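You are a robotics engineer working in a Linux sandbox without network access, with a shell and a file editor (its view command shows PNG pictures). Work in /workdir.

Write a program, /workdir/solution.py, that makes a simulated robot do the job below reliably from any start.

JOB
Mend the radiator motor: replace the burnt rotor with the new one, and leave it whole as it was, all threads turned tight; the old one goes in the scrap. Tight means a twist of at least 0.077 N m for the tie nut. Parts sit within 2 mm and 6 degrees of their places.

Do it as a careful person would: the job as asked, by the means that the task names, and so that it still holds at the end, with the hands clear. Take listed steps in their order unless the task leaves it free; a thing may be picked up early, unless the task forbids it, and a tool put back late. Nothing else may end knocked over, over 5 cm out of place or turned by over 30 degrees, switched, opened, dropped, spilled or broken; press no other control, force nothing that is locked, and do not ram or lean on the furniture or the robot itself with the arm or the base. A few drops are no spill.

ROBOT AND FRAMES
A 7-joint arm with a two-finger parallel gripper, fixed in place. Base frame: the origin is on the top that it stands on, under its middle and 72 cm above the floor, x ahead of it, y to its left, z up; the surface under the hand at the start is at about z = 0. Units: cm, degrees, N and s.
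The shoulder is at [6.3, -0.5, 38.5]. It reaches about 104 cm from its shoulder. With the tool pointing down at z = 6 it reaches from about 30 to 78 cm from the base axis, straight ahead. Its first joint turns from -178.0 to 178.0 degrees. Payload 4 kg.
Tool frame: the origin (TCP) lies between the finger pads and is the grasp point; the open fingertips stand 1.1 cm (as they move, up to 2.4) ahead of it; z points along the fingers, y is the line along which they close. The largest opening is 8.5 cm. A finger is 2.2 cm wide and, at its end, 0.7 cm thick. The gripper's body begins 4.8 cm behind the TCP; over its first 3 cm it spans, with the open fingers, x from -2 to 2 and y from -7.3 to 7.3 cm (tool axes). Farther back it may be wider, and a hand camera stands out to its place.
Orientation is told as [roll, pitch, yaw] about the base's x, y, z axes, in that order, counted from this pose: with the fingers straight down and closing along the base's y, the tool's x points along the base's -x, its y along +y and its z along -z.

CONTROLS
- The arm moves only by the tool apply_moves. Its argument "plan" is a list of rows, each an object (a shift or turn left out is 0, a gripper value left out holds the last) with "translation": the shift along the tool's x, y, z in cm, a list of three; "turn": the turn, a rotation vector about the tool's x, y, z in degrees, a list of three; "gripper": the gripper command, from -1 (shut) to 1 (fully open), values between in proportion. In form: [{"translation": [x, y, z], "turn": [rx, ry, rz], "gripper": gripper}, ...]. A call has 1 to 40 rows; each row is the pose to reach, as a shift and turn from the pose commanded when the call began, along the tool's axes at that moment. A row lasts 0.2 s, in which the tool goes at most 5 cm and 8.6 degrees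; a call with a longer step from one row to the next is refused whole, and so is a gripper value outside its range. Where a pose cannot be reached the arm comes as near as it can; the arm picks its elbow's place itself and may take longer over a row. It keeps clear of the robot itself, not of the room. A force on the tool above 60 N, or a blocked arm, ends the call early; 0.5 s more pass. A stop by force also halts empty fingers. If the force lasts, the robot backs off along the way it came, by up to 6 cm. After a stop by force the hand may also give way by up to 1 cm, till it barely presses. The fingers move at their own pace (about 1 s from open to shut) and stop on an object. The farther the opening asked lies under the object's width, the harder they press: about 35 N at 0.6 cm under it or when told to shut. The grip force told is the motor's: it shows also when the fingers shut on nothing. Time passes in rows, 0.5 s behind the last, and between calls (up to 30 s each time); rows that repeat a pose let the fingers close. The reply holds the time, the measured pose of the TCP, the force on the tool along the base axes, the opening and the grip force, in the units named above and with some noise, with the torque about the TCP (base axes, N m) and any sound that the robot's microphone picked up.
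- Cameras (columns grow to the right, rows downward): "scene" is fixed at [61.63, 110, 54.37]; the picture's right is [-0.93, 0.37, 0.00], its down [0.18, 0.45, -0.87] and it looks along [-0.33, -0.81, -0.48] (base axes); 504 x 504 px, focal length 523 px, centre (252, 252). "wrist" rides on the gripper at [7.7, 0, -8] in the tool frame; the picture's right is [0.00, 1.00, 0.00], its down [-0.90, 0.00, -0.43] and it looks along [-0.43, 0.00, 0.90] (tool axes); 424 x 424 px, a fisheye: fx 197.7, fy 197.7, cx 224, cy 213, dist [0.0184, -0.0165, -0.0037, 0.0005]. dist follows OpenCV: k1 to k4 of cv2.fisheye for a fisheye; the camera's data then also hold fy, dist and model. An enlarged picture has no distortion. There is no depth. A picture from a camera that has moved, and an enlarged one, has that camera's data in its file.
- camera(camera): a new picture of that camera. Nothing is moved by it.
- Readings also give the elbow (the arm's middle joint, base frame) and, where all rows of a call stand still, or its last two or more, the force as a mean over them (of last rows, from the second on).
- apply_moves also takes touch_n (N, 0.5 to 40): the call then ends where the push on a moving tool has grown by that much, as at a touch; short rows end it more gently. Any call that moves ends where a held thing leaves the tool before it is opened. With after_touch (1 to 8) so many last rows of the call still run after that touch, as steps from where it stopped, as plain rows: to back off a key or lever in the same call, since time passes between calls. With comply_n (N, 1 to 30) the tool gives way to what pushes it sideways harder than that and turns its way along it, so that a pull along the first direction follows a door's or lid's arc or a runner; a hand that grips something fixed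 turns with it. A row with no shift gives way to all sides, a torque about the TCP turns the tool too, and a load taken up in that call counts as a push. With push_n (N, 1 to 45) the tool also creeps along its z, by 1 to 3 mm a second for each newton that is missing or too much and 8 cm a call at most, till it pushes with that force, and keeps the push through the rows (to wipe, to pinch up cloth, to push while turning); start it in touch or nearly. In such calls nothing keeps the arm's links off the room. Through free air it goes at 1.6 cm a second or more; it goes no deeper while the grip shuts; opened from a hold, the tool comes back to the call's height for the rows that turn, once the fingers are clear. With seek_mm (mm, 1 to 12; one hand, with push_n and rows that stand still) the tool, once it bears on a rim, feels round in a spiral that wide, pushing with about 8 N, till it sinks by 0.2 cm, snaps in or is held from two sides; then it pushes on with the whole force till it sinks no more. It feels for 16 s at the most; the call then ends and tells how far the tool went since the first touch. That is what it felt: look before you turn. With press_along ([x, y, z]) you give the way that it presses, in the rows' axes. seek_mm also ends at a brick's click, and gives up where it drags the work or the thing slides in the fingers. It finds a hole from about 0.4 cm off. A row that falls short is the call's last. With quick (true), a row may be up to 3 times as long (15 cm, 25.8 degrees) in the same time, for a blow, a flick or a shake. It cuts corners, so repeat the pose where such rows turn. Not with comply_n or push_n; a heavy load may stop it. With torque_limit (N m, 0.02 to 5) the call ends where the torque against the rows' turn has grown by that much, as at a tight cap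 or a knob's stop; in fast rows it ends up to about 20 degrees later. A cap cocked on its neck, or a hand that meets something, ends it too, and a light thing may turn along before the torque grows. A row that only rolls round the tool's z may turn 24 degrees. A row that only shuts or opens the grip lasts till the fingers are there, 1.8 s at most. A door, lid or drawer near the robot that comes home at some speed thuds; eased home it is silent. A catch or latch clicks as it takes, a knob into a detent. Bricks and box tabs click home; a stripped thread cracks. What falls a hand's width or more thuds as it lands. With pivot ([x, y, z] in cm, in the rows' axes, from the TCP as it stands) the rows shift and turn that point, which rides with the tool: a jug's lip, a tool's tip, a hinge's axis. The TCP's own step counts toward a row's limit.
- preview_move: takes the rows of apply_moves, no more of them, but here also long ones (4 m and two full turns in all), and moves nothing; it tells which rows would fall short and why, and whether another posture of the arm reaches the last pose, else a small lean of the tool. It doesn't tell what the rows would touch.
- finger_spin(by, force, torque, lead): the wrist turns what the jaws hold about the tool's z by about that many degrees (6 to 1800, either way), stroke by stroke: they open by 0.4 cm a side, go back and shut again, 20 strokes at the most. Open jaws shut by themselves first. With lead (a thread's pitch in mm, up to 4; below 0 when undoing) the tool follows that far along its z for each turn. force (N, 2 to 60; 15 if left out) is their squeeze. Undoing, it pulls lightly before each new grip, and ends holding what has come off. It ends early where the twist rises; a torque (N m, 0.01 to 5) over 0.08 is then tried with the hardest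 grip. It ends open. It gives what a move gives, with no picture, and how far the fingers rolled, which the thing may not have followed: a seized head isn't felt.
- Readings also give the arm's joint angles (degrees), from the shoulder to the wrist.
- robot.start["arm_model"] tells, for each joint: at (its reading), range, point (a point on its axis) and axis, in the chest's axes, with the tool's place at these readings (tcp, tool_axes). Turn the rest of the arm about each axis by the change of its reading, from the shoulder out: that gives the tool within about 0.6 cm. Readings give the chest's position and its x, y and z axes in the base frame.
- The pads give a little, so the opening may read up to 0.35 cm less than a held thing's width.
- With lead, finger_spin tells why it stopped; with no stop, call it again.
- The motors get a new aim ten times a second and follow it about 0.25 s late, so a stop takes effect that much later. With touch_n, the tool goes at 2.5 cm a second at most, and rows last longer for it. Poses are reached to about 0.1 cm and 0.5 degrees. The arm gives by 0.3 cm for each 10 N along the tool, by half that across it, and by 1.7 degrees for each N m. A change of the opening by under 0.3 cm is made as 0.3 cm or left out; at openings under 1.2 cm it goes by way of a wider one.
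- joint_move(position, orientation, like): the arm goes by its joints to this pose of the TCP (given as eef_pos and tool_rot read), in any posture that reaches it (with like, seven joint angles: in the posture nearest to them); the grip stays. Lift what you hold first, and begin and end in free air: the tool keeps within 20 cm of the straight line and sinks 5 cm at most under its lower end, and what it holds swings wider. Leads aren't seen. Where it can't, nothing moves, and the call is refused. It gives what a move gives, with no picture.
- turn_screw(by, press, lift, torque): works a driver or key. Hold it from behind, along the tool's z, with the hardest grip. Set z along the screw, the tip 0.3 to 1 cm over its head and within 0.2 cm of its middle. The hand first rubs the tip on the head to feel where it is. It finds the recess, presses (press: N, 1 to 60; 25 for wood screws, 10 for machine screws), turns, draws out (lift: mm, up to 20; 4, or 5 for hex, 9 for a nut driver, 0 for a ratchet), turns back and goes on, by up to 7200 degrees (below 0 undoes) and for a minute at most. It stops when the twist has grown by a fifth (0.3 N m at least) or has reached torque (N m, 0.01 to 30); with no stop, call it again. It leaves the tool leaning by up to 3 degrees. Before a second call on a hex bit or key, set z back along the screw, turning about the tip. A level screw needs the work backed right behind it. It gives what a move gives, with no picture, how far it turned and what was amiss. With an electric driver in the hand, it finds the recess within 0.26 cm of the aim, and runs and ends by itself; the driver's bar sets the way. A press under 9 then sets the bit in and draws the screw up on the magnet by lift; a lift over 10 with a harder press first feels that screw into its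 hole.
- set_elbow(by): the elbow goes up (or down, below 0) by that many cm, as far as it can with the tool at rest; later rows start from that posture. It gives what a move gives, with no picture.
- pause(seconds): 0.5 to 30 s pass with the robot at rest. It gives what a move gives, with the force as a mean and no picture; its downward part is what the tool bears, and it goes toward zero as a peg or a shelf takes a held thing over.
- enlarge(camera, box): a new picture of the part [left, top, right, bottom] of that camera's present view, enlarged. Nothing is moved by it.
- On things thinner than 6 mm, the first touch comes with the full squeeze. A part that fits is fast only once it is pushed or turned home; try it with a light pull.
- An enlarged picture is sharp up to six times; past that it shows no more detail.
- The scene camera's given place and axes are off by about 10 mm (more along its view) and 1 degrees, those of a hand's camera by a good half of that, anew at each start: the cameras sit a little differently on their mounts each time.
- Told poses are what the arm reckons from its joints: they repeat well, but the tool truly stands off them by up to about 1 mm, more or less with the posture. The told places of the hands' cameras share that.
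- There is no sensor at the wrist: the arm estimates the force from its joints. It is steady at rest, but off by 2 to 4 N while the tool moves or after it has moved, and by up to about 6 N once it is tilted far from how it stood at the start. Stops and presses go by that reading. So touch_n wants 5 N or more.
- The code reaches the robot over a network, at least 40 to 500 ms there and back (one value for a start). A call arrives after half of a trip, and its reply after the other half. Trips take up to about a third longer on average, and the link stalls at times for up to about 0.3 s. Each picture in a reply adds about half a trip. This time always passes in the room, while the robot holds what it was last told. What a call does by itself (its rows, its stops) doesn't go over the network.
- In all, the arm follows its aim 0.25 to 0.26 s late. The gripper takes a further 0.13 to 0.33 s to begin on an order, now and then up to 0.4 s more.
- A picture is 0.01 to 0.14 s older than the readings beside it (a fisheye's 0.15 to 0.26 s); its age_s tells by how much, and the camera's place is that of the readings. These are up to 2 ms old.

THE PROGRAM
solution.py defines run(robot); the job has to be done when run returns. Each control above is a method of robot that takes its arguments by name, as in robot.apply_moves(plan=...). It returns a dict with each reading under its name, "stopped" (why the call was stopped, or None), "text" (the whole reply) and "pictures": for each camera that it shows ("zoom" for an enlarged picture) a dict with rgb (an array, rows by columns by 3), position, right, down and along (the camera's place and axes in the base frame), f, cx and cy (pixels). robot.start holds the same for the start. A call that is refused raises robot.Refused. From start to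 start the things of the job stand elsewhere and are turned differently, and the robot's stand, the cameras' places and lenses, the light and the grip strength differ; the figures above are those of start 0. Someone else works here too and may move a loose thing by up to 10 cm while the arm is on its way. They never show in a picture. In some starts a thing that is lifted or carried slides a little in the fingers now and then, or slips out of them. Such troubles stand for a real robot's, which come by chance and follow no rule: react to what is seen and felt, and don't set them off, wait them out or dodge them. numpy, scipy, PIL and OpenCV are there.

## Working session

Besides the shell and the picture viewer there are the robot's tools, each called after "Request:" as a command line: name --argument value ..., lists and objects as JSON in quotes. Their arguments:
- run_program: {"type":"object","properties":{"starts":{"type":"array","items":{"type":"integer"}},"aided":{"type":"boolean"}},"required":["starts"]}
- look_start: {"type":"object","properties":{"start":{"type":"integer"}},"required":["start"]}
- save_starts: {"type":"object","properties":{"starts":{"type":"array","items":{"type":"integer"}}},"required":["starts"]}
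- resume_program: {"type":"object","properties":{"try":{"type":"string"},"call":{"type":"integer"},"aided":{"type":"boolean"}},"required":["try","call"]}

Start 0 reads:
time: 0.0
eef_pos: [37.02, 27.34, 41.71]
tool_rot: [0.1, -0.1, -0.1]
wrist_force: [0.0, 0.0, 0.0]
ft_torque: [0.0, 0.0, 0.0]
grip_width: 8.51
gripper_force: 0.1
joint angles: [30.1, 15.3, -14.8, 87.1, 4.0, 78.0, 134.8]
elbow: [15.8, 5.0, 79.1]
chest position: [-0.0, -0.0, 38.5]
chest axes: [[1.0, -0.0004, 0.0], [0.0004, 1.0, 0.0], [0.0, 0.0, 1.0]]
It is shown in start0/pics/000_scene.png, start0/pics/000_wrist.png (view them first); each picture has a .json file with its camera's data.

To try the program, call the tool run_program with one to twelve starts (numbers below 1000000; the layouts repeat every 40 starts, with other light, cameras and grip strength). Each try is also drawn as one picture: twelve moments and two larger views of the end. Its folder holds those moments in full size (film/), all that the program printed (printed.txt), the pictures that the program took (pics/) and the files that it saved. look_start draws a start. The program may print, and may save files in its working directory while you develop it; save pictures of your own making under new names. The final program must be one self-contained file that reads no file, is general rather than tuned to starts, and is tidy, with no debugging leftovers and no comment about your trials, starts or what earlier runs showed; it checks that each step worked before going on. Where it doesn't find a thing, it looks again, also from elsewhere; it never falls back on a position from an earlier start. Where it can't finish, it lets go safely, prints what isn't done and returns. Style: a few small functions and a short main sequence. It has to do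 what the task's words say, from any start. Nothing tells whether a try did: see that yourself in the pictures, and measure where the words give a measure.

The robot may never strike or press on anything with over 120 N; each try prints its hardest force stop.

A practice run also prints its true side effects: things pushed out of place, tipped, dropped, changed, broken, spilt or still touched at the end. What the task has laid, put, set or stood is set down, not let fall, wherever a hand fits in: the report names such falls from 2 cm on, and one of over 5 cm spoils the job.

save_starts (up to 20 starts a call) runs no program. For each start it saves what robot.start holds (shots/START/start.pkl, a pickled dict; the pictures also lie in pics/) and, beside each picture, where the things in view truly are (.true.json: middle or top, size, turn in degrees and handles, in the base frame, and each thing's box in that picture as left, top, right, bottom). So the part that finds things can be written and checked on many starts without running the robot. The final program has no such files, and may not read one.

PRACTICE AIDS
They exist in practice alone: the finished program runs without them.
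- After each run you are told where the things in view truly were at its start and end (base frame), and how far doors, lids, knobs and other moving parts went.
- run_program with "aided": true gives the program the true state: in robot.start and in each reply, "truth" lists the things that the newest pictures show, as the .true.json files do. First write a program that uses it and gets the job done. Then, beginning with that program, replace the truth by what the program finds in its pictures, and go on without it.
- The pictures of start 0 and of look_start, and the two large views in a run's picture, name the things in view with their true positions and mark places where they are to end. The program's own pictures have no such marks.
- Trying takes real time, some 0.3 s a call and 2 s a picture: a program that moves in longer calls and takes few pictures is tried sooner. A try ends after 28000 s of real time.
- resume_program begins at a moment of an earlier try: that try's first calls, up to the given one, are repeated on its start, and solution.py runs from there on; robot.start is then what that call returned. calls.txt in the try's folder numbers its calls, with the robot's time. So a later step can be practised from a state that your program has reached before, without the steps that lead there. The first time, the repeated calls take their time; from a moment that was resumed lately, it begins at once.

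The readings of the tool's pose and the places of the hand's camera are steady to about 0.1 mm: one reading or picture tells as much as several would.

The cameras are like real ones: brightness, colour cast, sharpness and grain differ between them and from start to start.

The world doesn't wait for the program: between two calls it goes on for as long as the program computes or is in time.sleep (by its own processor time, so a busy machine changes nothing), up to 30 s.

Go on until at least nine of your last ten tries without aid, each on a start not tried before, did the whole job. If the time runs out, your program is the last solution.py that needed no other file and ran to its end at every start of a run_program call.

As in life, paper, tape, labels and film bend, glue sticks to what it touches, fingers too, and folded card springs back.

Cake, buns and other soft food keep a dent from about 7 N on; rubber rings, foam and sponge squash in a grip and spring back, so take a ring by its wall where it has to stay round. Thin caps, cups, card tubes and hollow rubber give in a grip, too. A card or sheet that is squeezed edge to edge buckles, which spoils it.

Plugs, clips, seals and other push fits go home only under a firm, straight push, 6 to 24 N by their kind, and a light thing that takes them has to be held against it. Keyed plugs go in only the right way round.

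```bash
cd /workdir; ls -laR . | head -50; cat start0/pics/*.json; nproc; free -g; python3 -V
```

```text
.:
total 16
drwxr-xr-x  4 agent agent 4096 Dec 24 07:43 .
drwxr-xr-x 22 root  root  4096 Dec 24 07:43 ..
drwxr-xr-x  2 agent agent 4096 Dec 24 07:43 pics
drwxr-xr-x  3 agent agent 4096 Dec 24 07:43 start0

./pics:
total 8
drwxr-xr-x 2 agent agent 4096 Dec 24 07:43 .
drwxr-xr-x 4 agent agent 4096 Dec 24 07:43 ..

./start0:
total 12
drwxr-xr-x 3 agent agent 4096 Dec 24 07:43 .
drwxr-xr-x 4 agent agent 4096 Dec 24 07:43 ..
drwxr-xr-x 2 agent agent 4096 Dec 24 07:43 pics

./start0/pics:
total 612
drwxr-xr-x 2 agent agent   4096 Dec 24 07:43 .
drwxr-xr-x 3 agent agent   4096 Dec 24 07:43 ..
-rw-r--r-- 1 agent agent    194 Jan  1  1970 000_scene.json
-rw-r--r-- 1 agent agent 386973 Jan  1  1970 000_scene.png
-rw-r--r-- 1 agent agent    269 Jan  1  1970 000_wrist.json
-rw-r--r-- 1 agent agent 219477 Jan  1  1970 000_wrist.png
{"position": [61.63, 110.0, 54.37], "right": [-0.9283, 0.3719, 0.0], "down": [0.1802, 0.4498, -0.8748], "along": [-0.3254, -0.812, -0.4846], "f": 523.0, "cx": 252.0, "cy": 252.0, "age_s": 0.082}{"position": [29.41, 27.27, 49.73], "right": [0.0023, 1.0, 0.0006], "down": [0.9024, -0.0024, 0.4309], "along": [0.4309, -0.0005, -0.9024], "f": 197.7, "cx": 224.0, "cy": 213.0, "fy": 197.7, "dist": [0.0184, -0.0165, -0.0037, 0.0005], "model": "fisheye", "age_s": 0.19}2
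               total        used        free      shared  buff/cache   available
Mem:               3           0           3           0           0           3
Swap:              0           0           0
Python 3.13.15
```

View /workdir/start0/pics/000_scene.png

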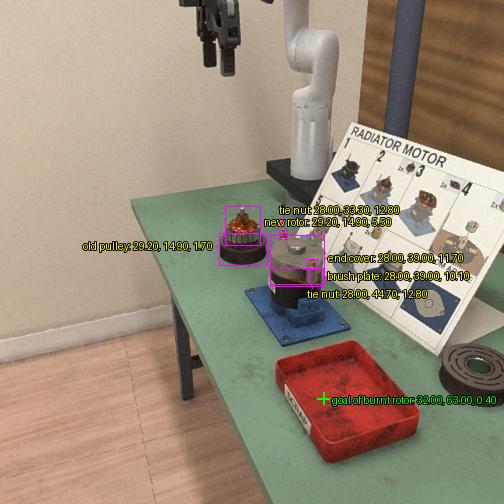

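View /workdir/start0/pics/000_wrist.png

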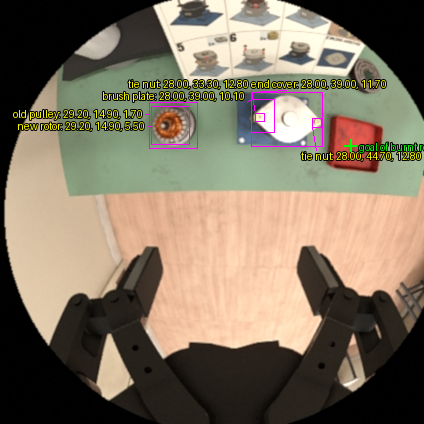

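Request:
save_starts --starts '[0,1,2,3,4,5,6,7,8,9,10,11,12,13,14,15,16,17,18,19]'

```text
shots/0: start.pkl, pics/000_scene.true.json, pics/000_wrist.true.json
shots/1: start.pkl, pics/000_scene.true.json, pics/000_wrist.true.json
shots/2: start.pkl, pics/000_scene.true.json, pics/000_wrist.true.json
shots/3: start.pkl, pics/000_scene.true.json, pics/000_wrist.true.json
shots/4: start.pkl, pics/000_scene.true.json, pics/000_wrist.true.json
shots/5: start.pkl, pics/000_scene.true.json, pics/000_wrist.true.json
shots/6: start.pkl, pics/000_scene.true.json, pics/000_wrist.true.json
shots/7: start.pkl, pics/000_scene.true.json, pics/000_wrist.true.json
shots/8: start.pkl, pics/000_scene.true.json, pics/000_wrist.true.json
shots/9: start.pkl, pics/000_scene.true.json, pics/000_wrist.true.json
shots/10: start.pkl, pics/000_scene.true.json, pics/000_wrist.true.json
shots/11: start.pkl, pics/000_scene.true.json, pics/000_wrist.true.json
shots/12: start.pkl, pics/000_scene.true.json, pics/000_wrist.true.json
shots/13: start.pkl, pics/000_scene.true.json, pics/000_wrist.true.json
shots/14: start.pkl, pics/000_scene.true.json, pics/000_wrist.true.json
shots/15: start.pkl, pics/000_scene.true.json, pics/000_wrist.true.json
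shots/16: start.pkl, pics/000_scene.true.json, pics/000_wrist.true.json
shots/17: start.pkl, pics/000_scene.true.json, pics/000_wrist.true.json
shots/18: start.pkl, pics/000_scene.true.json, pics/000_wrist.true.json
shots/19: start.pkl, pics/000_scene.true.json, pics/000_wrist.true.json
```

Request:
look_start --start 1

```text
time: 0.0
eef_pos: [20.19, 45.49, 38.87]
tool_rot: [-0.1, 0.0, -0.1]
wrist_force: [0.0, 0.0, 0.0]
ft_torque: [0.0, 0.0, 0.0]
grip_width: 8.53
gripper_force: 0.1
joint angles: [75.6, 23.9, 4.7, 79.2, -1.9, 77.1, 109.1]
elbow: [10.79, 16.4, 76.93]
chest position: [0.0, -0.02, 38.49]
chest axes: [[1.0, -0.0004, 0.0], [0.0004, 1.0, 0.0], [0.0, 0.0, 1.0]]
pictures: runs/002_start1/pics/000_scene.png, runs/002_start1/pics/000_wrist.png
```

```bash
cd /workdir; cat shots/0/pics/000_scene.true.json; echo; cat shots/0/pics/000_wrist.true.json; echo; python3 -c "
import pickle
d=pickle.load(open('shots/0/start.pkl','rb'))
for k,v in d.items():
    if k=='pictures':
        for c,p in v.items(): print(c,{a:(b if a!='rgb' else b.shape) for a,b in p.items()})
    else: print(k,repr(v))
"; ls shots/0/pics; pip list 2>/dev/null
```

```text
{"time_s": 0.0, "things": [{"name": "new rotor", "centre": [29.2, 14.9, 5.5], "size": [7.6, 7.6, 11.0], "yaw": 69.0, "tilt": 0, "foot_top_z": [0.0, 11.0], "box": [225, 206, 260, 245]}, {"name": "brush plate", "centre": [28.0, 39.0, 10.1], "size": [13.3, 9.2, 1.6], "yaw": 90.0, "tilt": 0, "foot_top_z": [9.3, 10.9], "box": [270, 268, 323, 286]}, {"name": "end cover", "centre": [28.0, 39.0, 11.7], "size": [13.3, 9.2, 4.2], "yaw": 90.0, "tilt": 0, "foot_top_z": [9.6, 13.8], "box": [270, 235, 324, 284]}, {"name": "tie nut", "centre": [28.0, 33.3, 12.8], "size": [1.2, 1.4, 1.0], "yaw": 90.0, "tilt": 0, "foot_top_z": [12.3, 13.3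], "box": [279, 230, 287, 239]}, {"name": "tie nut", "centre": [28.0, 44.7, 12.8], "size": [1.2, 1.4, 1.0], "yaw": 90.0, "tilt": 0, "foot_top_z": [12.3, 13.3], "box": [307, 259, 317, 269]}, {"name": "scrap", "top": [32.0, 63.0, 0.4], "size": [16.4, 13.4], "yaw": 90.0}, {"name": "old pulley", "centre": [29.2, 14.9, 1.7], "size": [10.4, 10.4, 3.3], "yaw": 69.0, "tilt": 0, "foot_top_z": [0.0, 3.3], "box": [219, 233, 267, 265]}]}
{"time_s": 0.0, "things": [{"name": "new rotor", "centre": [29.2, 14.9, 5.5], "size": [7.6, 7.6, 11.0], "yaw": 69.0, "tilt": 0, "foot_top_z": [0.0, 11.0], "box": [151, 106, 189, 144]}, {"name": "brush plate", "centre": [28.0, 39.0, 10.1], "size": [13.3, 9.2, 1.6], "yaw": 90.0, "tilt": 0, "foot_top_z": [9.3, 10.9], "box": [251, 99, 274, 132]}, {"name": "end cover", "centre": [28.0, 39.0, 11.7], "size": [13.3, 9.2, 4.2], "yaw": 90.0, "tilt": 0, "foot_top_z": [9.6, 13.8], "box": [251, 92, 322, 146]}, {"name": "tie nut", "centre": [28.0, 33.3, 12.8], "size": [1.2, 1.4, 1.0], "yaw": 90.0, "tilt": 0, "foot_top_z": [12.3, 13.3], "box": [255, 113, 264, 121]}, {"name": "tie nut", "centre": [28.0, 44.7, 12.8], "size": [1.2, 1.4, 1.0], "yaw": 90.0, "tilt": 0, "foot_top_z": [12.3, 13.3], "box": [312, 118, 321, 127]}, {"name": "scrap", "top": [32.0, 63.0, 0.4], "size": [16.4, 13.4], "yaw": 90.0}, {"name": "old pulley", "centre": [29.2, 14.9, 1.7], "size": [10.4, 10.4, 3.3], "yaw": 69.0, "tilt": 0, "foot_top_z": [0.0, 3.3], "box": [149, 102, 197, 148]}]}
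stopped None
text 'time: 0.0\neef_pos: [37.02, 27.34, 41.71]\ntool_rot: [0.1, -0.1, -0.1]\nwrist_force: [0.0, 0.0, 0.0]\nft_torque: [0.0, 0.0, 0.0]\ngrip_width: 8.51\ngripper_force: 0.1\njoint angles: [30.1, 15.3, -14.8, 87.1, 4.0, 78.0, 134.8]\nelbow: [15.8, 5.0, 79.1]\nchest position: [-0.0, -0.0, 38.5]\nchest axes: [[1.0, -0.0004, 0.0], [0.0004, 1.0, 0.0], [0.0, 0.0, 1.0]]'
time 0.0
eef_pos [37.02, 27.34, 41.71]
tool_rot [0.1, -0.1, -0.1]
wrist_force [0.0, 0.0, 0.0]
ft_torque [0.0, 0.0, 0.0]
grip_width 8.51
gripper_force 0.1
joint angles [30.1, 15.3, -14.8, 87.1, 4.0, 78.0, 134.8]
elbow [15.8, 5.0, 79.1]
chest position [-0.0, -0.0, 38.5]
chest axes [[1.0, -0.0004, 0.0], [0.0004, 1.0, 0.0], [0.0, 0.0, 1.0]]
scene {'position': array([ 61.63, 110.  ,  54.37]), 'right': array([-0.9283,  0.3719,  0.    ]), 'down': array([ 0.1802,  0.4498, -0.8748]), 'along': array([-0.3254, -0.812 , -0.4846]), 'f': 523.0, 'cx': 252.0, 'cy': 252.0, 'age_s': 0.082, 'rgb': (504, 504, 3)}
wrist {'position': array([29.41, 27.27, 49.73]), 'right': array([2.3e-03, 1.0e+00, 6.0e-04]), 'down': array([ 0.9024, -0.0024,  0.4309]), 'along': array([ 4.309e-01, -5.000e-04, -9.024e-01]), 'f': 197.7, 'cx': 224.0, 'cy': 213.0, 'fy': 197.7, 'dist': array([ 0.0184, -0.0165, -0.0037,  0.0005]), 'model': 'fisheye', 'age_s': 0.19, 'rgb': (424, 424, 3)}
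arm_model {'at': [30.09, 15.34, -14.78, 87.08, 3.95, 78.01, 134.76], 'range': [[-175.0, 175.0], [-126.0, 126.0], [-175.0, 175.0], [2.0, 145.0], [-175.0, 175.0], [-117.0, 117.0], [-175.0, 175.0]], 'point': [[6.0, 0.0, -12.83], [6.27, -0.47, 0.0], [11.4, 1.77, 20.29], [15.77, 5.02, 40.62], [29.71, 19.94, 36.37], [37.0, 27.3, 34.18], [37.01, 27.33, 17.44]], 'axis': [[0.0, 0.0, 1.0], [-0.5013, 0.8652, 0.0], [-0.2289, -0.1326, -0.9644], [-0.6976, 0.7133, 0.0675], [-0.6898, -0.694, 0.2063], [-0.7093, 0.7049, 0.0], [-0.0011, -0.0011, 1.0]], 'slides': [False, False, False, False, False, False, False], 'tcp': [37.02, 27.35, 3.23], 'tool_axes': [[-1.0, 0.0011, -0.0011], [0.0011, 1.0, 0.0011], [0.0011, 0.0011, -1.0]]}
000_scene.json
000_scene.png
000_scene.true.json
000_wrist.json
000_wrist.png
000_wrist.true.json
```

View /workdir/runs/002_start1/pics/000_scene.png

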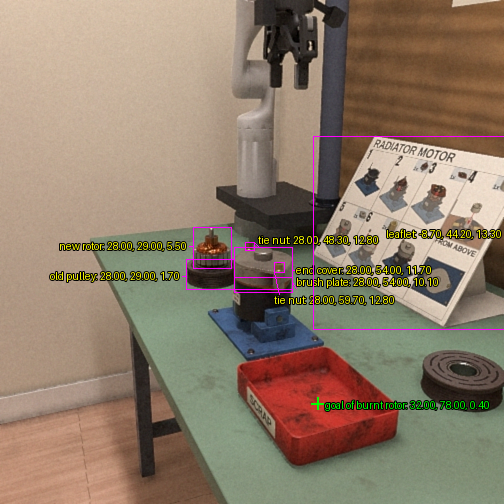

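View /workdir/runs/002_start1/pics/000_wrist.png

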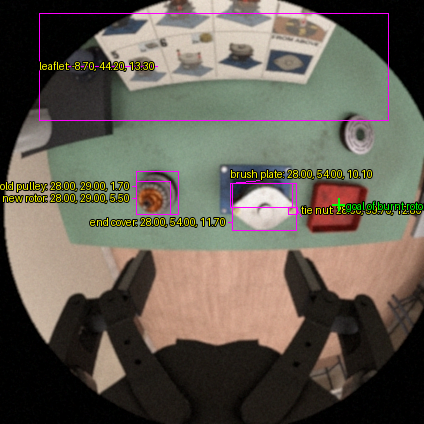

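Request:
save_starts --starts '[20,21,22,23,24,25,26,27,28,29,30,31,32,33,34,35,36,37,38,39]'

```text
shots/20: start.pkl, pics/000_scene.true.json, pics/000_wrist.true.json
shots/21: start.pkl, pics/000_scene.true.json, pics/000_wrist.true.json
shots/22: start.pkl, pics/000_scene.true.json, pics/000_wrist.true.json
shots/23: start.pkl, pics/000_scene.true.json, pics/000_wrist.true.json
shots/24: start.pkl, pics/000_scene.true.json, pics/000_wrist.true.json
shots/25: start.pkl, pics/000_scene.true.json, pics/000_wrist.true.json
shots/26: start.pkl, pics/000_scene.true.json, pics/000_wrist.true.json
shots/27: start.pkl, pics/000_scene.true.json, pics/000_wrist.true.json
shots/28: start.pkl, pics/000_scene.true.json, pics/000_wrist.true.json
shots/29: start.pkl, pics/000_scene.true.json, pics/000_wrist.true.json
shots/30: start.pkl, pics/000_scene.true.json, pics/000_wrist.true.json
shots/31: start.pkl, pics/000_scene.true.json, pics/000_wrist.true.json
shots/32: start.pkl, pics/000_scene.true.json, pics/000_wrist.true.json
shots/33: start.pkl, pics/000_scene.true.json, pics/000_wrist.true.json
shots/34: start.pkl, pics/000_scene.true.json, pics/000_wrist.true.json
shots/35: start.pkl, pics/000_scene.true.json, pics/000_wrist.true.json
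shots/36: start.pkl, pics/000_scene.true.json, pics/000_wrist.true.json
shots/37: start.pkl, pics/000_scene.true.json, pics/000_wrist.true.json
shots/38: start.pkl, pics/000_scene.true.json, pics/000_wrist.true.json
shots/39: start.pkl, pics/000_scene.true.json, pics/000_wrist.true.json
```

```bash
cd /workdir; cat > lay.py <<'E'
import json,pickle,glob
for s in range(40):
    try: d=pickle.load(open(f'shots/{s}/start.pkl','rb'))
    except Exception as e: continue
    th={}
    for c in('scene','wrist'):
        for t in json.load(open(f'shots/{s}/pics/000_{c}.true.json'))['things']:
            th[(t['name'],tuple(t.get('centre',t.get('top'))))]=t
    print(s,d['eef_pos'],d['tool_rot'],'cam',d['pictures']['scene']['position'], d['chest position'])
    print('    ',' | '.join(f"{k[0]} {k[1]} {t['yaw']}" for k,t in th.items() if k[0] not in('brush plate',)))
E
python3 lay.py
```

```text
0 [37.02, 27.34, 41.71] [0.1, -0.1, -0.1] cam [ 61.63 110.    54.37] [-0.0, -0.0, 38.5]
     new rotor (29.2, 14.9, 5.5) 69.0 | end cover (28.0, 39.0, 11.7) 90.0 | tie nut (28.0, 33.3, 12.8) 90.0 | tie nut (28.0, 44.7, 12.8) 90.0 | scrap (32.0, 63.0, 0.4) 90.0 | old pulley (29.2, 14.9, 1.7) 69.0
1 [20.19, 45.49, 38.87] [-0.1, 0.0, -0.1] cam [ 63.58 129.97  40.46] [0.0, -0.02, 38.49]
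     new rotor (28.0, 29.0, 5.5) 125.0 | end cover (28.0, 54.0, 11.7) 90.0 | tie nut (28.0, 48.3, 12.8) 90.0 | tie nut (28.0, 59.7, 12.8) 90.0 | scrap (32.0, 78.0, 0.4) 90.0 | old pulley (28.0, 29.0, 1.7) 125.0 | leaflet (-8.7, 44.2, 13.3) 92.0
2 [48.31, -24.87, 32.05] [0.0, 0.0, 0.0] cam [129.23 -38.51  54.27] [0.0, 0.0, 38.47]
     new rotor (70.9, -34.4, 5.5) 138.0 | end cover (52.3, -19.8, 11.7) 135.0 | tie nut (56.4, -23.8, 12.8) 135.0 | tie nut (48.3, -15.8, 12.8) 135.0 | scrap (38.2, 0.0, 0.4) 135.0 | leaflet (36.6, -49.3, 13.3) 123.0 | old pulley (70.9, -34.4, 1.7) 138.0 | scrap tray (38.2, 0.0, 2.0) 135.0 | old pulley (21.2, -12.7, 1.7) 135.0
3 [41.06, 27.62, 33.59] [0.1, -0.1, -0.1] cam [126.35  32.01  46.45] [-0.01, -0.01, 38.48]
     new rotor (72.7, 22.2, 5.5) -173.0 | end cover (51.0, 23.0, 11.7) 180.0 | tie nut (56.7, 23.0, 12.8) 180.0 | tie nut (45.3, 23.0, 12.8) 180.0 | scrap (27.0, 27.0, 0.4) 180.0 | scrap tray (27.0, 27.0, 2.0) 180.0 | old pulley (24.0, 6.0, 1.7) 180.0 | leaflet (56.4, -4.3, 13.3) 171.0 | old pulley (72.7, 22.2, 1.7) -173.0
4 [13.37, 42.73, 36.03] [-0.1, 0.0, 0.1] cam [ 29.52 -42.69  53.72] [-0.0, -0.01, 38.48]
     new rotor (38.0, 32.5, 5.5) -54.0 | end cover (29.7, 39.6, 11.7) 45.0 | tie nut (25.7, 35.6, 12.8) 45.0 | tie nut (33.7, 43.6, 12.8) 45.0 | scrap (49.5, 53.7, 0.4) 45.0 | leaflet (5.6, 52.6, 13.3) 42.0 | old pulley (15.6, 24.0, 1.7) 45.0
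5 [39.27, 36.82, 32.18] [0.0, 0.0, 0.0] cam [ 50.75 -52.88  53.86] [0.01, -0.0, 38.46]
     new rotor (36.4, 13.8, 5.5) 79.0 | end cover (50.9, 25.5, 11.7) 45.0 | tie nut (46.9, 21.4, 12.8) 45.0 | tie nut (54.9, 29.5, 12.8) 45.0 | scrap (70.7, 39.6, 0.4) 45.0 | leaflet (20.6, 43.9, 13.3) 41.0 | old pulley (36.4, 13.8, 1.7) 79.0 | old pulley (58.0, 56.6, 1.7) 45.0 | scrap tray (70.7, 39.6, 2.0) 45.0
6 [45.77, 3.9, 42.15] [0.0, 0.0, 0.0] cam [147.72 -82.3   69.53] [-0.0, -0.02, 38.49]
     new rotor (36.7, -9.4, 5.5) -20.0 | end cover (54.0, -18.0, 11.7) 0.0 | tie nut (48.3, -18.0, 12.8) 0.0 | tie nut (59.7, -18.0, 12.8) 0.0 | scrap (78.0, -22.0, 0.4) 0.0 | leaflet (42.0, 9.8, 13.3) -3.0 | old pulley (36.7, -9.4, 1.7) -20.0
7 [48.73, -6.59, 39.14] [0.0, 0.0, 0.0] cam [ 12.85 -39.97  49.92] [-0.01, 0.0, 38.48]
     new rotor (31.5, 19.0, 5.5) 50.0 | end cover (43.8, 32.5, 11.7) 45.0 | tie nut (39.8, 28.5, 12.8) 45.0 | tie nut (47.9, 36.6, 12.8) 45.0 | scrap (63.6, 46.7, 0.4) 45.0
8 [44.18, 31.63, 35.3] [0.0, 0.0, 0.0] cam [ 37.86 -60.85  40.48] [0.01, 0.0, 38.48]
     new rotor (41.8, -3.9, 5.5) 81.0 | end cover (50.9, 18.4, 11.7) 45.0 | tie nut (46.9, 14.4, 12.8) 45.0 | tie nut (54.9, 22.4, 12.8) 45.0 | scrap (70.7, 32.5, 0.4) 45.0 | leaflet (29.3, 31.3, 13.3) 60.0 | old pulley (58.0, 49.5, 1.7) 45.0 | scrap tray (70.7, 32.5, 2.0) 45.0
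9 [26.35, 37.68, 39.45] [0.1, -0.1, -0.1] cam [126.89  29.57  56.42] [0.0, -0.0, 38.48]
     new rotor (32.1, 19.2, 5.5) 64.0 | end cover (43.8, 32.5, 11.7) 45.0 | tie nut (39.8, 28.5, 12.8) 45.0 | tie nut (47.9, 36.6, 12.8) 45.0 | scrap (63.6, 46.7, 0.4) 45.0 | leaflet (18.6, 42.9, 13.3) 30.0 | old pulley (32.1, 19.2, 1.7) 64.0
10 [39.78, 28.34, 41.78] [-0.1, -0.1, 0.0] cam [137.57  19.79  48.87] [-0.0, 0.0, 38.48]
     new rotor (34.0, 9.6, 5.5) 54.0 | end cover (58.0, 18.4, 11.7) 45.0 | tie nut (54.0, 14.4, 12.8) 45.0 | tie nut (62.0, 22.4, 12.8) 45.0 | scrap (77.8, 32.5, 0.4) 45.0 | leaflet (38.6, 49.6, 13.3) 43.0 | old pulley (34.0, 9.6, 1.7) 54.0
11 [49.74, -21.88, 33.19] [0.0, 0.0, 0.0] cam [125.11 -39.23  46.69] [-0.01, 0.01, 38.49]
     new rotor (70.9, -26.4, 5.5) 149.0 | end cover (52.3, -19.8, 11.7) 135.0 | tie nut (56.4, -23.8, 12.8) 135.0 | tie nut (48.3, -15.8, 12.8) 135.0 | scrap (38.2, 0.0, 0.4) 135.0 | leaflet (36.7, -47.5, 13.3) 148.0 | old pulley (70.9, -26.4, 1.7) 149.0 | scrap tray (38.2, 0.0, 2.0) 135.0 | old pulley (21.2, -12.7, 1.7) 135.0
12 [26.47, 45.27, 33.27] [0.1, 0.1, -0.1] cam [128.22  25.7   46.97] [-0.0, -0.0, 38.48]
     new rotor (74.1, 21.2, 5.5) -155.0 | end cover (51.0, 23.0, 11.7) 180.0 | tie nut (56.7, 23.0, 12.8) 180.0 | tie nut (45.3, 23.0, 12.8) 180.0 | scrap (27.0, 27.0, 0.4) 180.0 | scrap tray (27.0, 27.0, 2.0) 180.0
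13 [48.33, 24.97, 42.27] [0.1, 0.1, -0.2] cam [-24.94  43.81  51.26] [-0.0, -0.01, 38.5]
     new rotor (70.5, 11.0, 5.5) 161.0 | end cover (51.0, 23.0, 11.7) 180.0 | tie nut (56.7, 23.0, 12.8) 180.0 | tie nut (45.3, 23.0, 12.8) 180.0 | scrap (27.0, 27.0, 0.4) 180.0
14 [56.44, 14.58, 36.17] [0.0, -0.1, 0.1] cam [ 74.21 147.13  69.7 ] [-0.01, 0.01, 38.47]
     new rotor (34.7, 23.3, 5.5) 65.0 | end cover (33.0, 44.0, 11.7) 90.0 | tie nut (33.0, 38.3, 12.8) 90.0 | tie nut (33.0, 49.7, 12.8) 90.0 | scrap (37.0, 68.0, 0.4) 90.0 | old pulley (34.7, 23.3, 1.7) 65.0
15 [18.17, 42.23, 40.99] [0.0, 0.0, 0.0] cam [ 46.73 123.39  52.35] [0.0, -0.01, 38.48]
     new rotor (33.3, 25.4, 5.5) 121.0 | end cover (33.0, 44.0, 11.7) 90.0 | tie nut (33.0, 38.3, 12.8) 90.0 | tie nut (33.0, 49.7, 12.8) 90.0 | scrap (37.0, 68.0, 0.4) 90.0 | leaflet (6.9, 39.7, 13.3) 110.0
16 [47.94, 26.56, 33.54] [0.0, 0.0, -0.1] cam [101.9   84.46  45.56] [0.01, 0.0, 38.48]
     new rotor (74.4, 16.9, 5.5) -150.0 | end cover (51.0, 23.0, 11.7) 180.0 | tie nut (56.7, 23.0, 12.8) 180.0 | tie nut (45.3, 23.0, 12.8) 180.0 | scrap (27.0, 27.0, 0.4) 180.0 | scrap tray (27.0, 27.0, 2.0) 180.0 | old pulley (74.4, 16.9, 1.7) -150.0 | old pulley (24.0, 6.0, 1.7) 180.0
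17 [34.29, 30.61, 40.35] [0.0, 0.0, -0.1] cam [ 44.32 -25.51  47.08] [0.01, 0.02, 38.46]
     new rotor (33.4, 26.1, 5.5) 107.0 | end cover (28.0, 49.0, 11.7) 90.0 | tie nut (28.0, 43.3, 12.8) 90.0 | tie nut (28.0, 54.7, 12.8) 90.0 | scrap (32.0, 73.0, 0.4) 90.0 | old pulley (33.4, 26.1, 1.7) 107.0
18 [50.63, 19.74, 33.2] [0.0, 0.0, 0.0] cam [99.84 87.5  51.31] [0.01, 0.01, 38.47]
     new rotor (24.3, 35.8, 5.5) 72.0 | end cover (23.0, 54.0, 11.7) 90.0 | tie nut (23.0, 48.3, 12.8) 90.0 | tie nut (23.0, 59.7, 12.8) 90.0 | scrap (27.0, 78.0, 0.4) 90.0 | old pulley (24.3, 35.8, 1.7) 72.0
19 [43.23, 15.67, 40.35] [0.0, 0.0, 0.0] cam [  9.35 -35.79  47.03] [0.01, 0.01, 38.46]
     new rotor (32.9, 18.3, 5.5) 59.0 | end cover (43.8, 32.5, 11.7) 45.0 | tie nut (39.8, 28.5, 12.8) 45.0 | tie nut (47.9, 36.6, 12.8) 45.0 | scrap (63.6, 46.7, 0.4) 45.0 | old pulley (32.9, 18.3, 1.7) 59.0
20 [23.74, -39.37, 41.18] [0.0, 0.0, 0.1] cam [132.16 -49.64  40.31] [0.01, 0.01, 38.47]
     new rotor (35.0, -16.4, 5.5) 26.0 | end cover (54.0, -18.0, 11.7) 0.0 | tie nut (48.3, -18.0, 12.8) 0.0 | tie nut (59.7, -18.0, 12.8) 0.0 | scrap (78.0, -22.0, 0.4) 0.0
21 [28.83, 30.87, 35.41] [0.0, 0.0, 0.0] cam [ 91.52 -41.66  64.63] [-0.03, -0.01, 38.48]
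     new rotor (21.0, 23.1, 5.5) 107.0 | end cover (28.0, 44.0, 11.7) 90.0 | tie nut (28.0, 38.3, 12.8) 90.0 | tie nut (28.0, 49.7, 12.8) 90.0 | scrap (32.0, 68.0, 0.4) 90.0 | old pulley (21.0, 23.1, 1.7) 107.0 | leaflet (-0.4, 43.7, 13.3) 83.0
22 [39.82, 14.46, 35.67] [0.0, 0.0, 0.0] cam [103.55  79.81  53.65] [-0.03, 0.02, 38.49]
     new rotor (73.3, 22.8, 5.5) -169.0 | end cover (51.0, 23.0, 11.7) -180.0 | tie nut (56.7, 23.0, 12.8) -180.0 | tie nut (45.3, 23.0, 12.8) -180.0 | scrap (27.0, 27.0, 0.4) 180.0 | old pulley (24.0, 6.0, 1.7) 180.0 | leaflet (61.1, -2.0, 13.3) -175.0 | scrap tray (27.0, 27.0, 2.0) 180.0
23 [44.74, 10.89, 42.28] [0.2, 0.0, -0.1] cam [123.66 -51.2   43.  ] [0.01, -0.01, 38.48]
     new rotor (69.8, -27.8, 5.5) 149.0 | end cover (52.3, -19.8, 11.7) 135.0 | tie nut (56.4, -23.8, 12.8) 135.0 | tie nut (48.3, -15.8, 12.8) 135.0 | scrap (38.2, 0.0, 0.4) 135.0 | scrap tray (38.2, 0.0, 2.0) 135.0
24 [47.71, 26.0, 40.73] [0.0, 0.0, 0.0] cam [ 37.88 -53.    44.21] [-0.02, 0.0, 38.46]
     new rotor (37.9, 10.2, 5.5) 71.0 | end cover (50.9, 25.5, 11.7) 45.0 | tie nut (46.9, 21.4, 12.8) 45.0 | tie nut (54.9, 29.5, 12.8) 45.0 | scrap (70.7, 39.6, 0.4) 45.0 | leaflet (29.6, 37.9, 13.3) 35.0 | old pulley (37.9, 10.2, 1.7) 71.0
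25 [54.09, 5.13, 35.38] [0.0, 0.0, 0.0] cam [125.01 -41.17  43.92] [-0.01, -0.0, 38.49]
     new rotor (69.3, -31.6, 5.5) 116.0 | end cover (52.3, -19.8, 11.7) 135.0 | tie nut (56.4, -23.8, 12.8) 135.0 | tie nut (48.3, -15.8, 12.8) 135.0 | scrap (38.2, 0.0, 0.4) 135.0 | scrap tray (38.2, 0.0, 2.0) 135.0
26 [9.17, 45.05, 39.82] [0.0, 0.0, -0.1] cam [ 49.59 122.39  50.22] [-0.01, -0.0, 38.48]
     new rotor (33.7, 24.5, 5.5) 64.0 | end cover (28.0, 44.0, 11.7) 90.0 | tie nut (28.0, 38.3, 12.8) 90.0 | tie nut (28.0, 49.7, 12.8) 90.0 | scrap (32.0, 68.0, 0.4) 90.0 | leaflet (-7.5, 45.7, 13.3) 86.0
27 [16.48, 42.93, 38.54] [0.0, -0.1, -0.1] cam [ 96.25 132.56  63.9 ] [-0.01, -0.01, 38.51]
     new rotor (35.4, 19.4, 5.5) 108.0 | end cover (33.0, 39.0, 11.7) 90.0 | tie nut (33.0, 33.3, 12.8) 90.0 | tie nut (33.0, 44.7, 12.8) 90.0 | scrap (37.0, 63.0, 0.4) 90.0 | leaflet (8.9, 36.3, 13.3) 92.0 | old pulley (16.0, 66.0, 1.7) 90.0
28 [18.72, 42.02, 35.8] [0.0, 0.0, -0.1] cam [ 53.21 -23.3   34.99] [-0.01, -0.01, 38.49]
     new rotor (35.7, 31.2, 5.5) 130.0 | end cover (28.0, 54.0, 11.7) 90.0 | tie nut (28.0, 48.3, 12.8) 90.0 | tie nut (28.0, 59.7, 12.8) 90.0 | scrap (32.0, 78.0, 0.4) 90.0 | leaflet (-2.1, 43.1, 13.3) 98.0 | old pulley (35.7, 31.2, 1.7) 130.0
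29 [27.41, 32.51, 35.26] [0.0, 0.0, -0.1] cam [ 56.21 -59.45  47.83] [0.0, -0.02, 38.48]
     new rotor (36.3, 5.3, 5.5) 53.0 | end cover (58.0, 18.4, 11.7) 45.0 | tie nut (54.0, 14.4, 12.8) 45.0 | tie nut (62.0, 22.4, 12.8) 45.0 | scrap (77.8, 32.5, 0.4) 45.0 | leaflet (31.0, 39.8, 13.3) 54.0 | old pulley (36.3, 5.3, 1.7) 53.0
30 [-6.13, 44.13, 38.63] [0.1, 0.0, -0.1] cam [ 65.02 119.82  37.65] [0.01, -0.0, 38.47]
     new rotor (20.3, 30.7, 5.5) 107.0 | end cover (23.0, 49.0, 11.7) 90.0 | tie nut (23.0, 43.3, 12.8) 90.0 | tie nut (23.0, 54.7, 12.8) 90.0 | scrap (27.0, 73.0, 0.4) 90.0 | leaflet (-4.0, 44.7, 13.3) 82.0
31 [44.77, 10.53, 42.35] [0.0, 0.0, 0.0] cam [140.46  30.77  42.04] [0.02, -0.0, 38.48]
     new rotor (35.0, 7.5, 5.5) 14.0 | end cover (58.0, 18.4, 11.7) 45.0 | tie nut (54.0, 14.4, 12.8) 45.0 | tie nut (62.0, 22.4, 12.8) 45.0 | scrap (77.8, 32.5, 0.4) 45.0 | old pulley (35.0, 7.5, 1.7) 14.0 | leaflet (32.3, 33.2, 13.3) 45.0
32 [51.21, -3.55, 34.24] [0.0, 0.0, 0.0] cam [99.6  82.19 47.73] [-0.02, 0.0, 38.47]
     new rotor (73.8, 17.9, 5.5) -179.0 | end cover (51.0, 23.0, 11.7) -180.0 | tie nut (56.7, 23.0, 12.8) -180.0 | tie nut (45.3, 23.0, 12.8) -180.0 | scrap (27.0, 27.0, 0.4) 180.0 | leaflet (63.2, -7.5, 13.3) -170.0 | old pulley (24.0, 6.0, 1.7) 180.0 | old pulley (73.8, 17.9, 1.7) -179.0
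33 [44.74, 30.89, 38.23] [0.1, 0.0, -0.1] cam [ 45.53 -19.7   43.23] [-0.01, -0.0, 38.49]
     new rotor (10.9, 33.0, 5.5) 87.0 | end cover (23.0, 54.0, 11.7) 90.0 | tie nut (23.0, 48.3, 12.8) 90.0 | tie nut (23.0, 59.7, 12.8) 90.0 | scrap (27.0, 78.0, 0.4) 90.0
34 [33.61, -34.28, 38.44] [0.0, 0.0, 0.0] cam [129.26 -33.2   47.71] [0.0, -0.0, 38.5]
     new rotor (72.2, -27.7, 5.5) 171.0 | end cover (52.3, -19.8, 11.7) 135.0 | tie nut (56.4, -23.8, 12.8) 135.0 | tie nut (48.3, -15.8, 12.8) 135.0 | scrap (38.2, 0.0, 0.4) 135.0 | leaflet (18.4, -40.3, 13.3) 133.0 | old pulley (21.2, -12.7, 1.7) 135.0
35 [37.24, 30.71, 36.65] [0.1, 0.1, -0.1] cam [ 61.96 112.68  52.88] [-0.01, 0.03, 38.46]
     new rotor (22.4, 23.2, 5.5) 63.0 | end cover (23.0, 44.0, 11.7) 90.0 | tie nut (23.0, 38.3, 12.8) 90.0 | tie nut (23.0, 49.7, 12.8) 90.0 | scrap (27.0, 68.0, 0.4) 90.0 | old pulley (22.4, 23.2, 1.7) 63.0
36 [33.24, -43.0, 33.33] [-0.1, 0.0, 0.1] cam [164.9  -43.35  65.17] [0.0, -0.0, 38.48]
     new rotor (39.2, -9.9, 5.5) -19.0 | end cover (54.0, -18.0, 11.7) 0.0 | tie nut (48.3, -18.0, 12.8) 0.0 | tie nut (59.7, -18.0, 12.8) 0.0 | scrap (78.0, -22.0, 0.4) 0.0
37 [38.56, 29.08, 32.77] [0.0, 0.0, 0.0] cam [127.45  57.87  47.41] [-0.0, 0.01, 38.48]
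     new rotor (36.0, 5.9, 5.5) 40.0 | end cover (58.0, 18.4, 11.7) 45.0 | tie nut (54.0, 14.4, 12.8) 45.0 | tie nut (62.0, 22.4, 12.8) 45.0 | scrap (77.8, 32.5, 0.4) 45.0 | leaflet (35.9, 37.9, 13.3) 47.0 | old pulley (36.0, 5.9, 1.7) 40.0
38 [54.26, 3.13, 32.95] [0.0, 0.0, 0.0] cam [-11.79  70.57  53.73] [-0.01, -0.02, 38.47]
     new rotor (73.0, 13.8, 5.5) 162.0 | end cover (51.0, 23.0, 11.7) 180.0 | tie nut (56.7, 23.0, 12.8) 180.0 | tie nut (45.3, 23.0, 12.8) 180.0 | scrap (27.0, 27.0, 0.4) 180.0 | leaflet (55.2, -5.4, 13.3) 178.0 | old pulley (73.0, 13.8, 1.7) 162.0 | old pulley (24.0, 6.0, 1.7) 180.0
39 [42.69, 11.13, 34.01] [0.0, 0.0, 0.0] cam [149.79  12.16  67.35] [-0.01, 0.01, 38.47]
     new rotor (16.8, 30.3, 5.5) 25.0 | end cover (36.8, 39.6, 11.7) 45.0 | tie nut (32.7, 35.6, 12.8) 45.0 | tie nut (40.8, 43.6, 12.8) 45.0 | scrap (56.6, 53.7, 0.4) 45.0
```

```bash
cd /workdir; mkdir -p v; python3 -c "
import pickle,numpy as np,cv2
for k in range(2):
  ims=[pickle.load(open(f'shots/{s}/start.pkl','rb'))['pictures']['scene']['rgb'] for s in range(2+k*12,14+k*12)]
  m=np.vstack([np.hstack(ims[i*4:i*4+4]) for i in range(3)])
  cv2.imwrite(f'v/m{k}.png',m[:,:,::-1])
"
```

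```text
(no output)
```

View /workdir/v/m0.png

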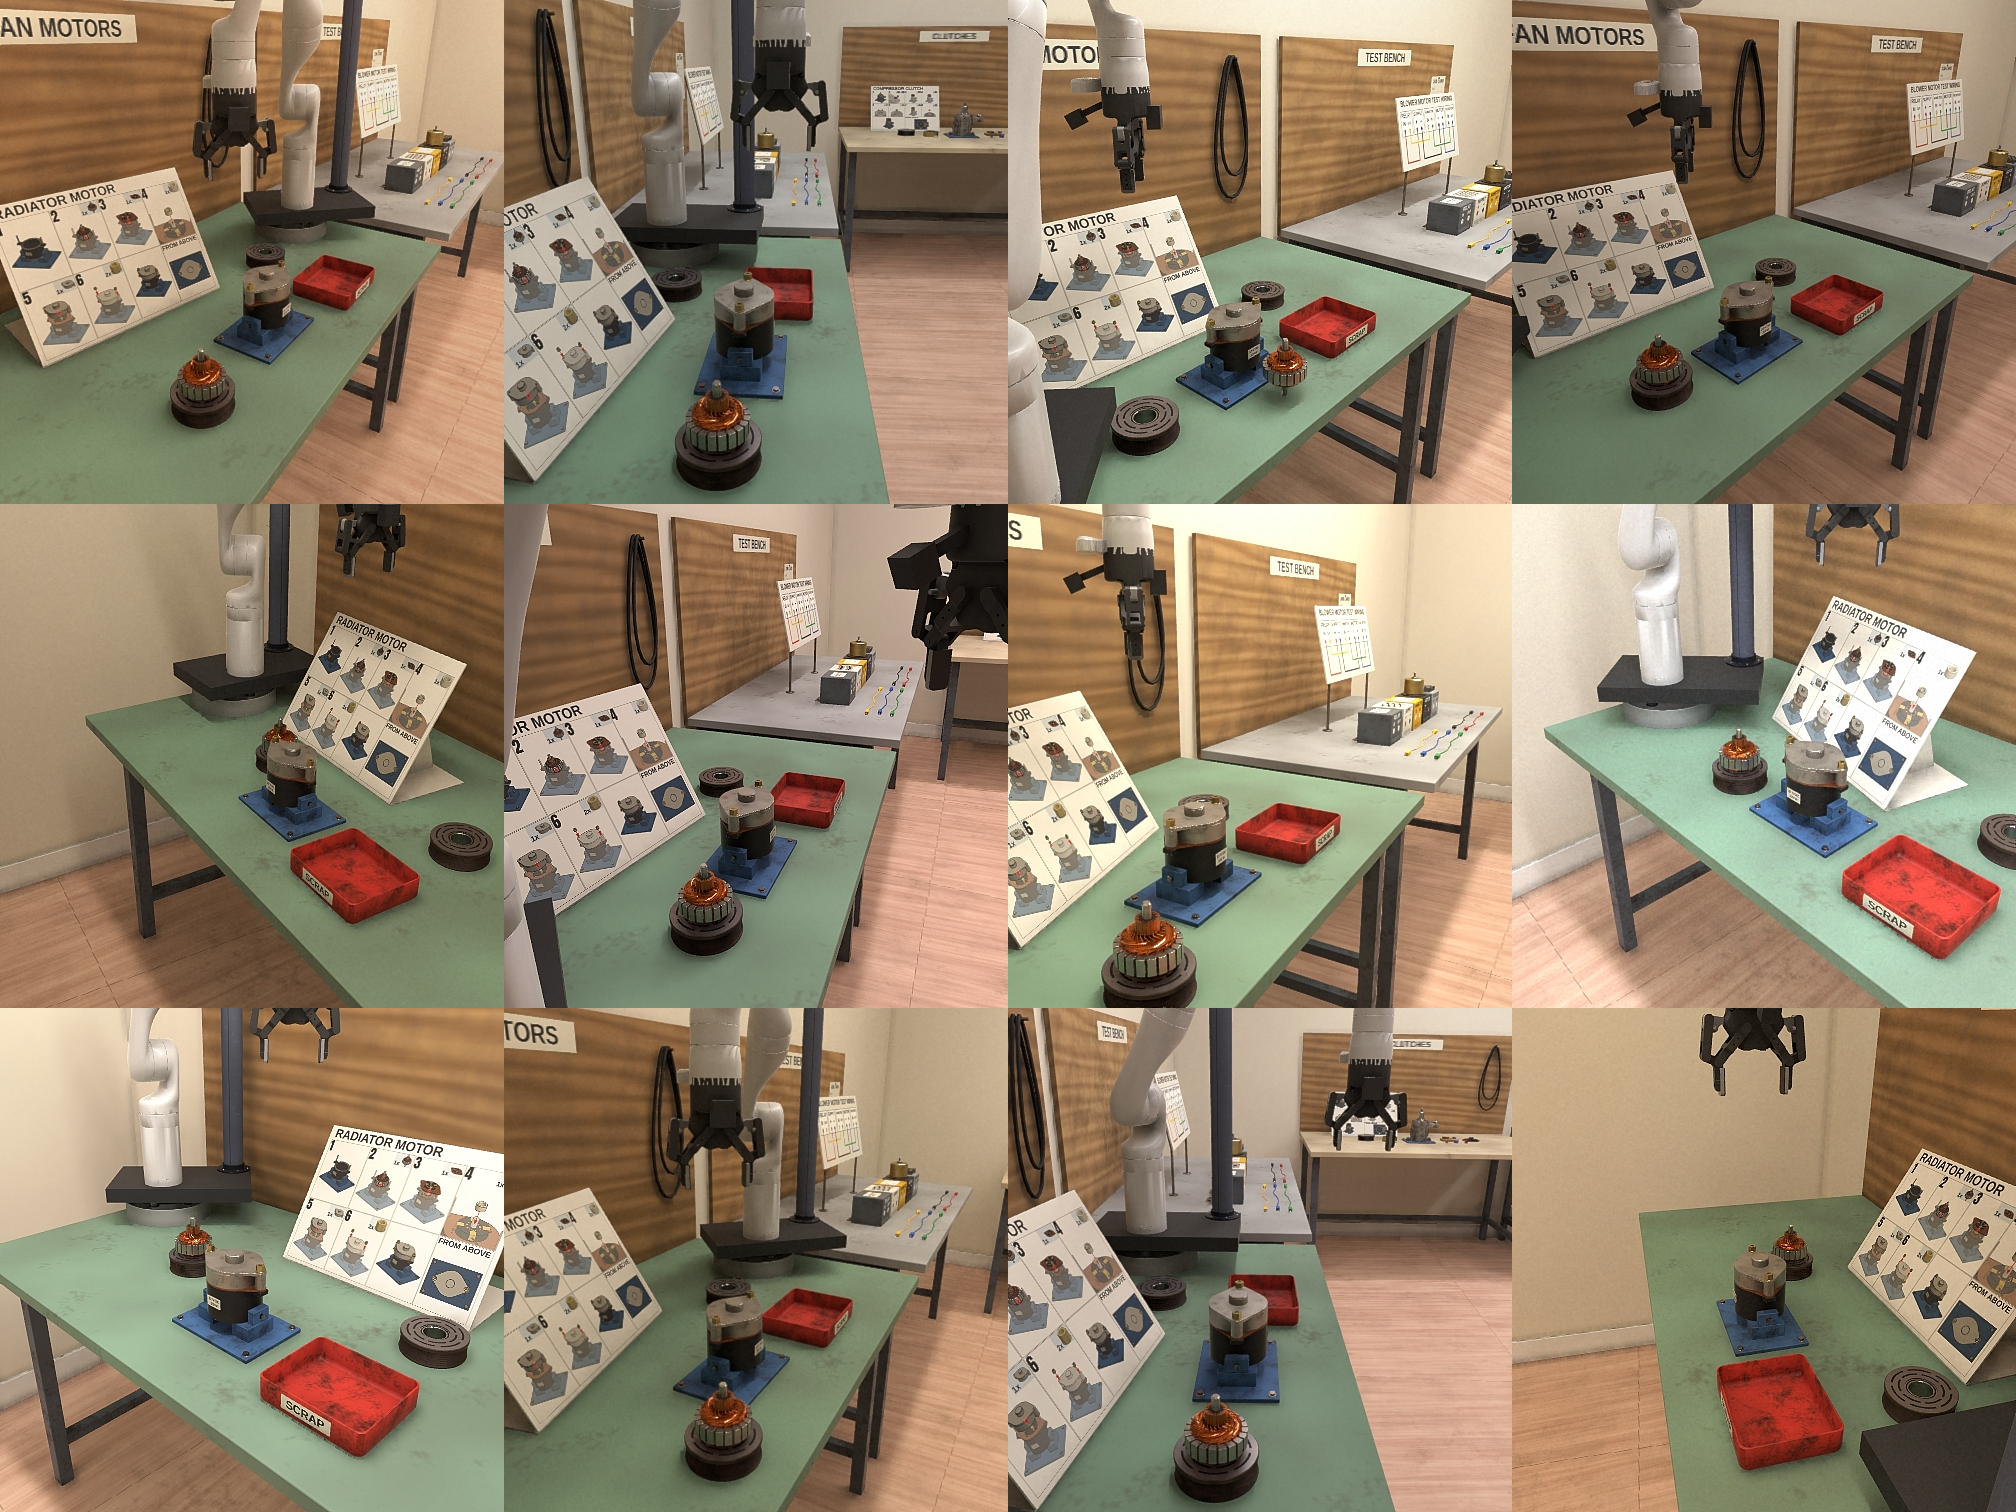

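```bash
cd /workdir; cat > solution.py <<'E'
def run(robot):
    print(robot.start.keys())
    for box in ([280,110,504,334],[310,130,400,220],[380,130,470,220],[420,150,504,234],[280,190,370,280],[340,200,430,290],[410,240,500,330],[430,180,504,254],[185,225,295,335],[150,200,234,284]):
        r=robot.enlarge(camera='scene',box=box)
        z=r['pictures']['zoom']
        print({k:(v if k!='rgb' else v.shape) for k,v in z.items()}, r.keys(), r.get('time'))
    print(r['text'])
E
```

```text
(no output)
```

Request:
run_program --starts '[10]' --aided true

```text
start 10: the program ran to its end; ended at 7 s after 10 calls; force stops 0; side effects: none; picture: runs/004_start10/film.png
truly, at the start (base frame, cm): new rotor middle [34.0, 9.6, 5.5], turned 54.0 degrees; brush plate middle [58.0, 18.4, 10.1], turned 45.0 degrees; end cover middle [58.0, 18.4, 11.7], turned 45.0 degrees; tie nut middle [54.0, 14.4, 12.8], turned 45.0 degrees; tie nut middle [62.0, 22.4, 12.8], turned 45.0 degrees; scrap top [77.8, 32.5, 0.4], turned 45.0 degrees; leaflet middle [38.6, 49.6, 13.3], turned 43.0 degrees; old pulley middle [34.0, 9.6, 1.7], turned 54.0 degrees
truly, at the end (base frame, cm): new rotor middle [34.0, 9.6, 5.5], turned 54.0 degrees; brush plate middle [58.0, 18.4, 10.1], turned 45.0 degrees; end cover middle [58.0, 18.4, 11.7], turned 45.0 degrees; tie nut middle [54.0, 14.4, 12.8], turned 45.0 degrees; tie nut middle [62.0, 22.4, 12.8], turned 45.0 degrees; scrap top [77.8, 32.5, 0.4], turned 45.0 degrees; leaflet middle [38.6, 49.6, 13.3], turned 43.0 degrees; old pulley middle [34.0, 9.6, 1.7], turned 54.0 degrees
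1.    , 0.    ]), 'down': array([ 0.4087, -0.004 , -0.9127]), 'along': array([-0.9126,  0.009 , -0.4087]), 'f': 3300.0, 'cx': -1008.0, 'cy': 612.0, 'age_s': 0.048, 'rgb': (504, 504, 3)} dict_keys(['stopped', 'text', '6.00 times; it has an f, cx and cy of its own', 'truth', 'pictures']) None
{'position': array([137.57,  19.79,  48.87]), 'right': array([0.0099, 1.    , 0.    ]), 'down': array([ 0.4087, -0.004 , -0.9127]), 'along': array([-0.9126,  0.009 , -0.4087]), 'f': 3080.0, 'cx': -156.8, 'cy': 347.2, 'age_s': 0.02, 'rgb': (504, 504, 3)} dict_keys(['stopped', 'text', '5.60 times; it has an f, cx and cy of its own', 'truth', 'pictures']) None
{'position': array([137.57,  19.79,  48.87]), 'right': array([0.0099, 1.    , 0.    ]), 'down': array([ 0.4087, -0.004 , -0.9127]), 'along': array([-0.9126,  0.009 , -0.4087]), 'f': 3080.0, 'cx': -492.8, 'cy': 291.2, 'age_s': 0.036, 'rgb': (504, 504, 3)} dict_keys(['stopped', 'text', '5.60 times; it has an f, cx and cy of its own', 'truth', 'pictures']) None
{'position': array([137.57,  19.79,  48.87]), 'right': array([0.0099, 1.    , 0.    ]), 'down': array([ 0.4087, -0.004 , -0.9127]), 'along': array([-0.9126,  0.009 , -0.4087]), 'f': 3080.0, 'cx': -884.8, 'cy': 67.2, 'age_s': 0.019, 'rgb': (504, 504, 3)} dict_keys(['stopped', 'text', '5.60 times; it has an f, cx and cy of its own', 'truth', 'pictures']) None
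{'position': array([137.57,  19.79,  48.87]), 'right': array([0.0099, 1.    , 0.    ]), 'down': array([ 0.4087, -0.004 , -0.9127]), 'along': array([-0.9126,  0.009 , -0.4087]), 'f': 3746.0, 'cx': -1212.3, 'cy': 490.4, 'age_s': 0.018, 'rgb': (504, 504, 3)} dict_keys(['stopped', 'text', '6.81 times; it has an f, cx and cy of its own', 'truth', 'pictures']) None
{'position': array([137.57,  19.79,  48.87]), 'right': array([0.0099, 1.    , 0.    ]), 'down': array([ 0.4087, -0.004 , -0.9127]), 'along': array([-0.9126,  0.009 , -0.4087]), 'f': 2520.0, 'cx': 307.0, 'cy': 123.7, 'age_s': 0.02, 'rgb': (504, 504, 3)} dict_keys(['stopped', 'text', '4.58 times; it has an f, cx and cy of its own', 'truth', 'pictures']) None
{'position': array([137.57,  19.79,  48.87]), 'right': array([0.0099, 1.    , 0.    ]), 'down': array([ 0.4087, -0.004 , -0.9127]), 'along': array([-0.9126,  0.009 , -0.4087]), 'f': 3300.0, 'cx': 612.0, 'cy': 312.0, 'age_s': 0.016, 'rgb': (504, 504, 3)} dict_keys(['stopped', 'text', '6.00 times; it has an f, cx and cy of its own', 'truth', 'pictures']) None
6.00 times; it has an f, cx and cy of its own
```

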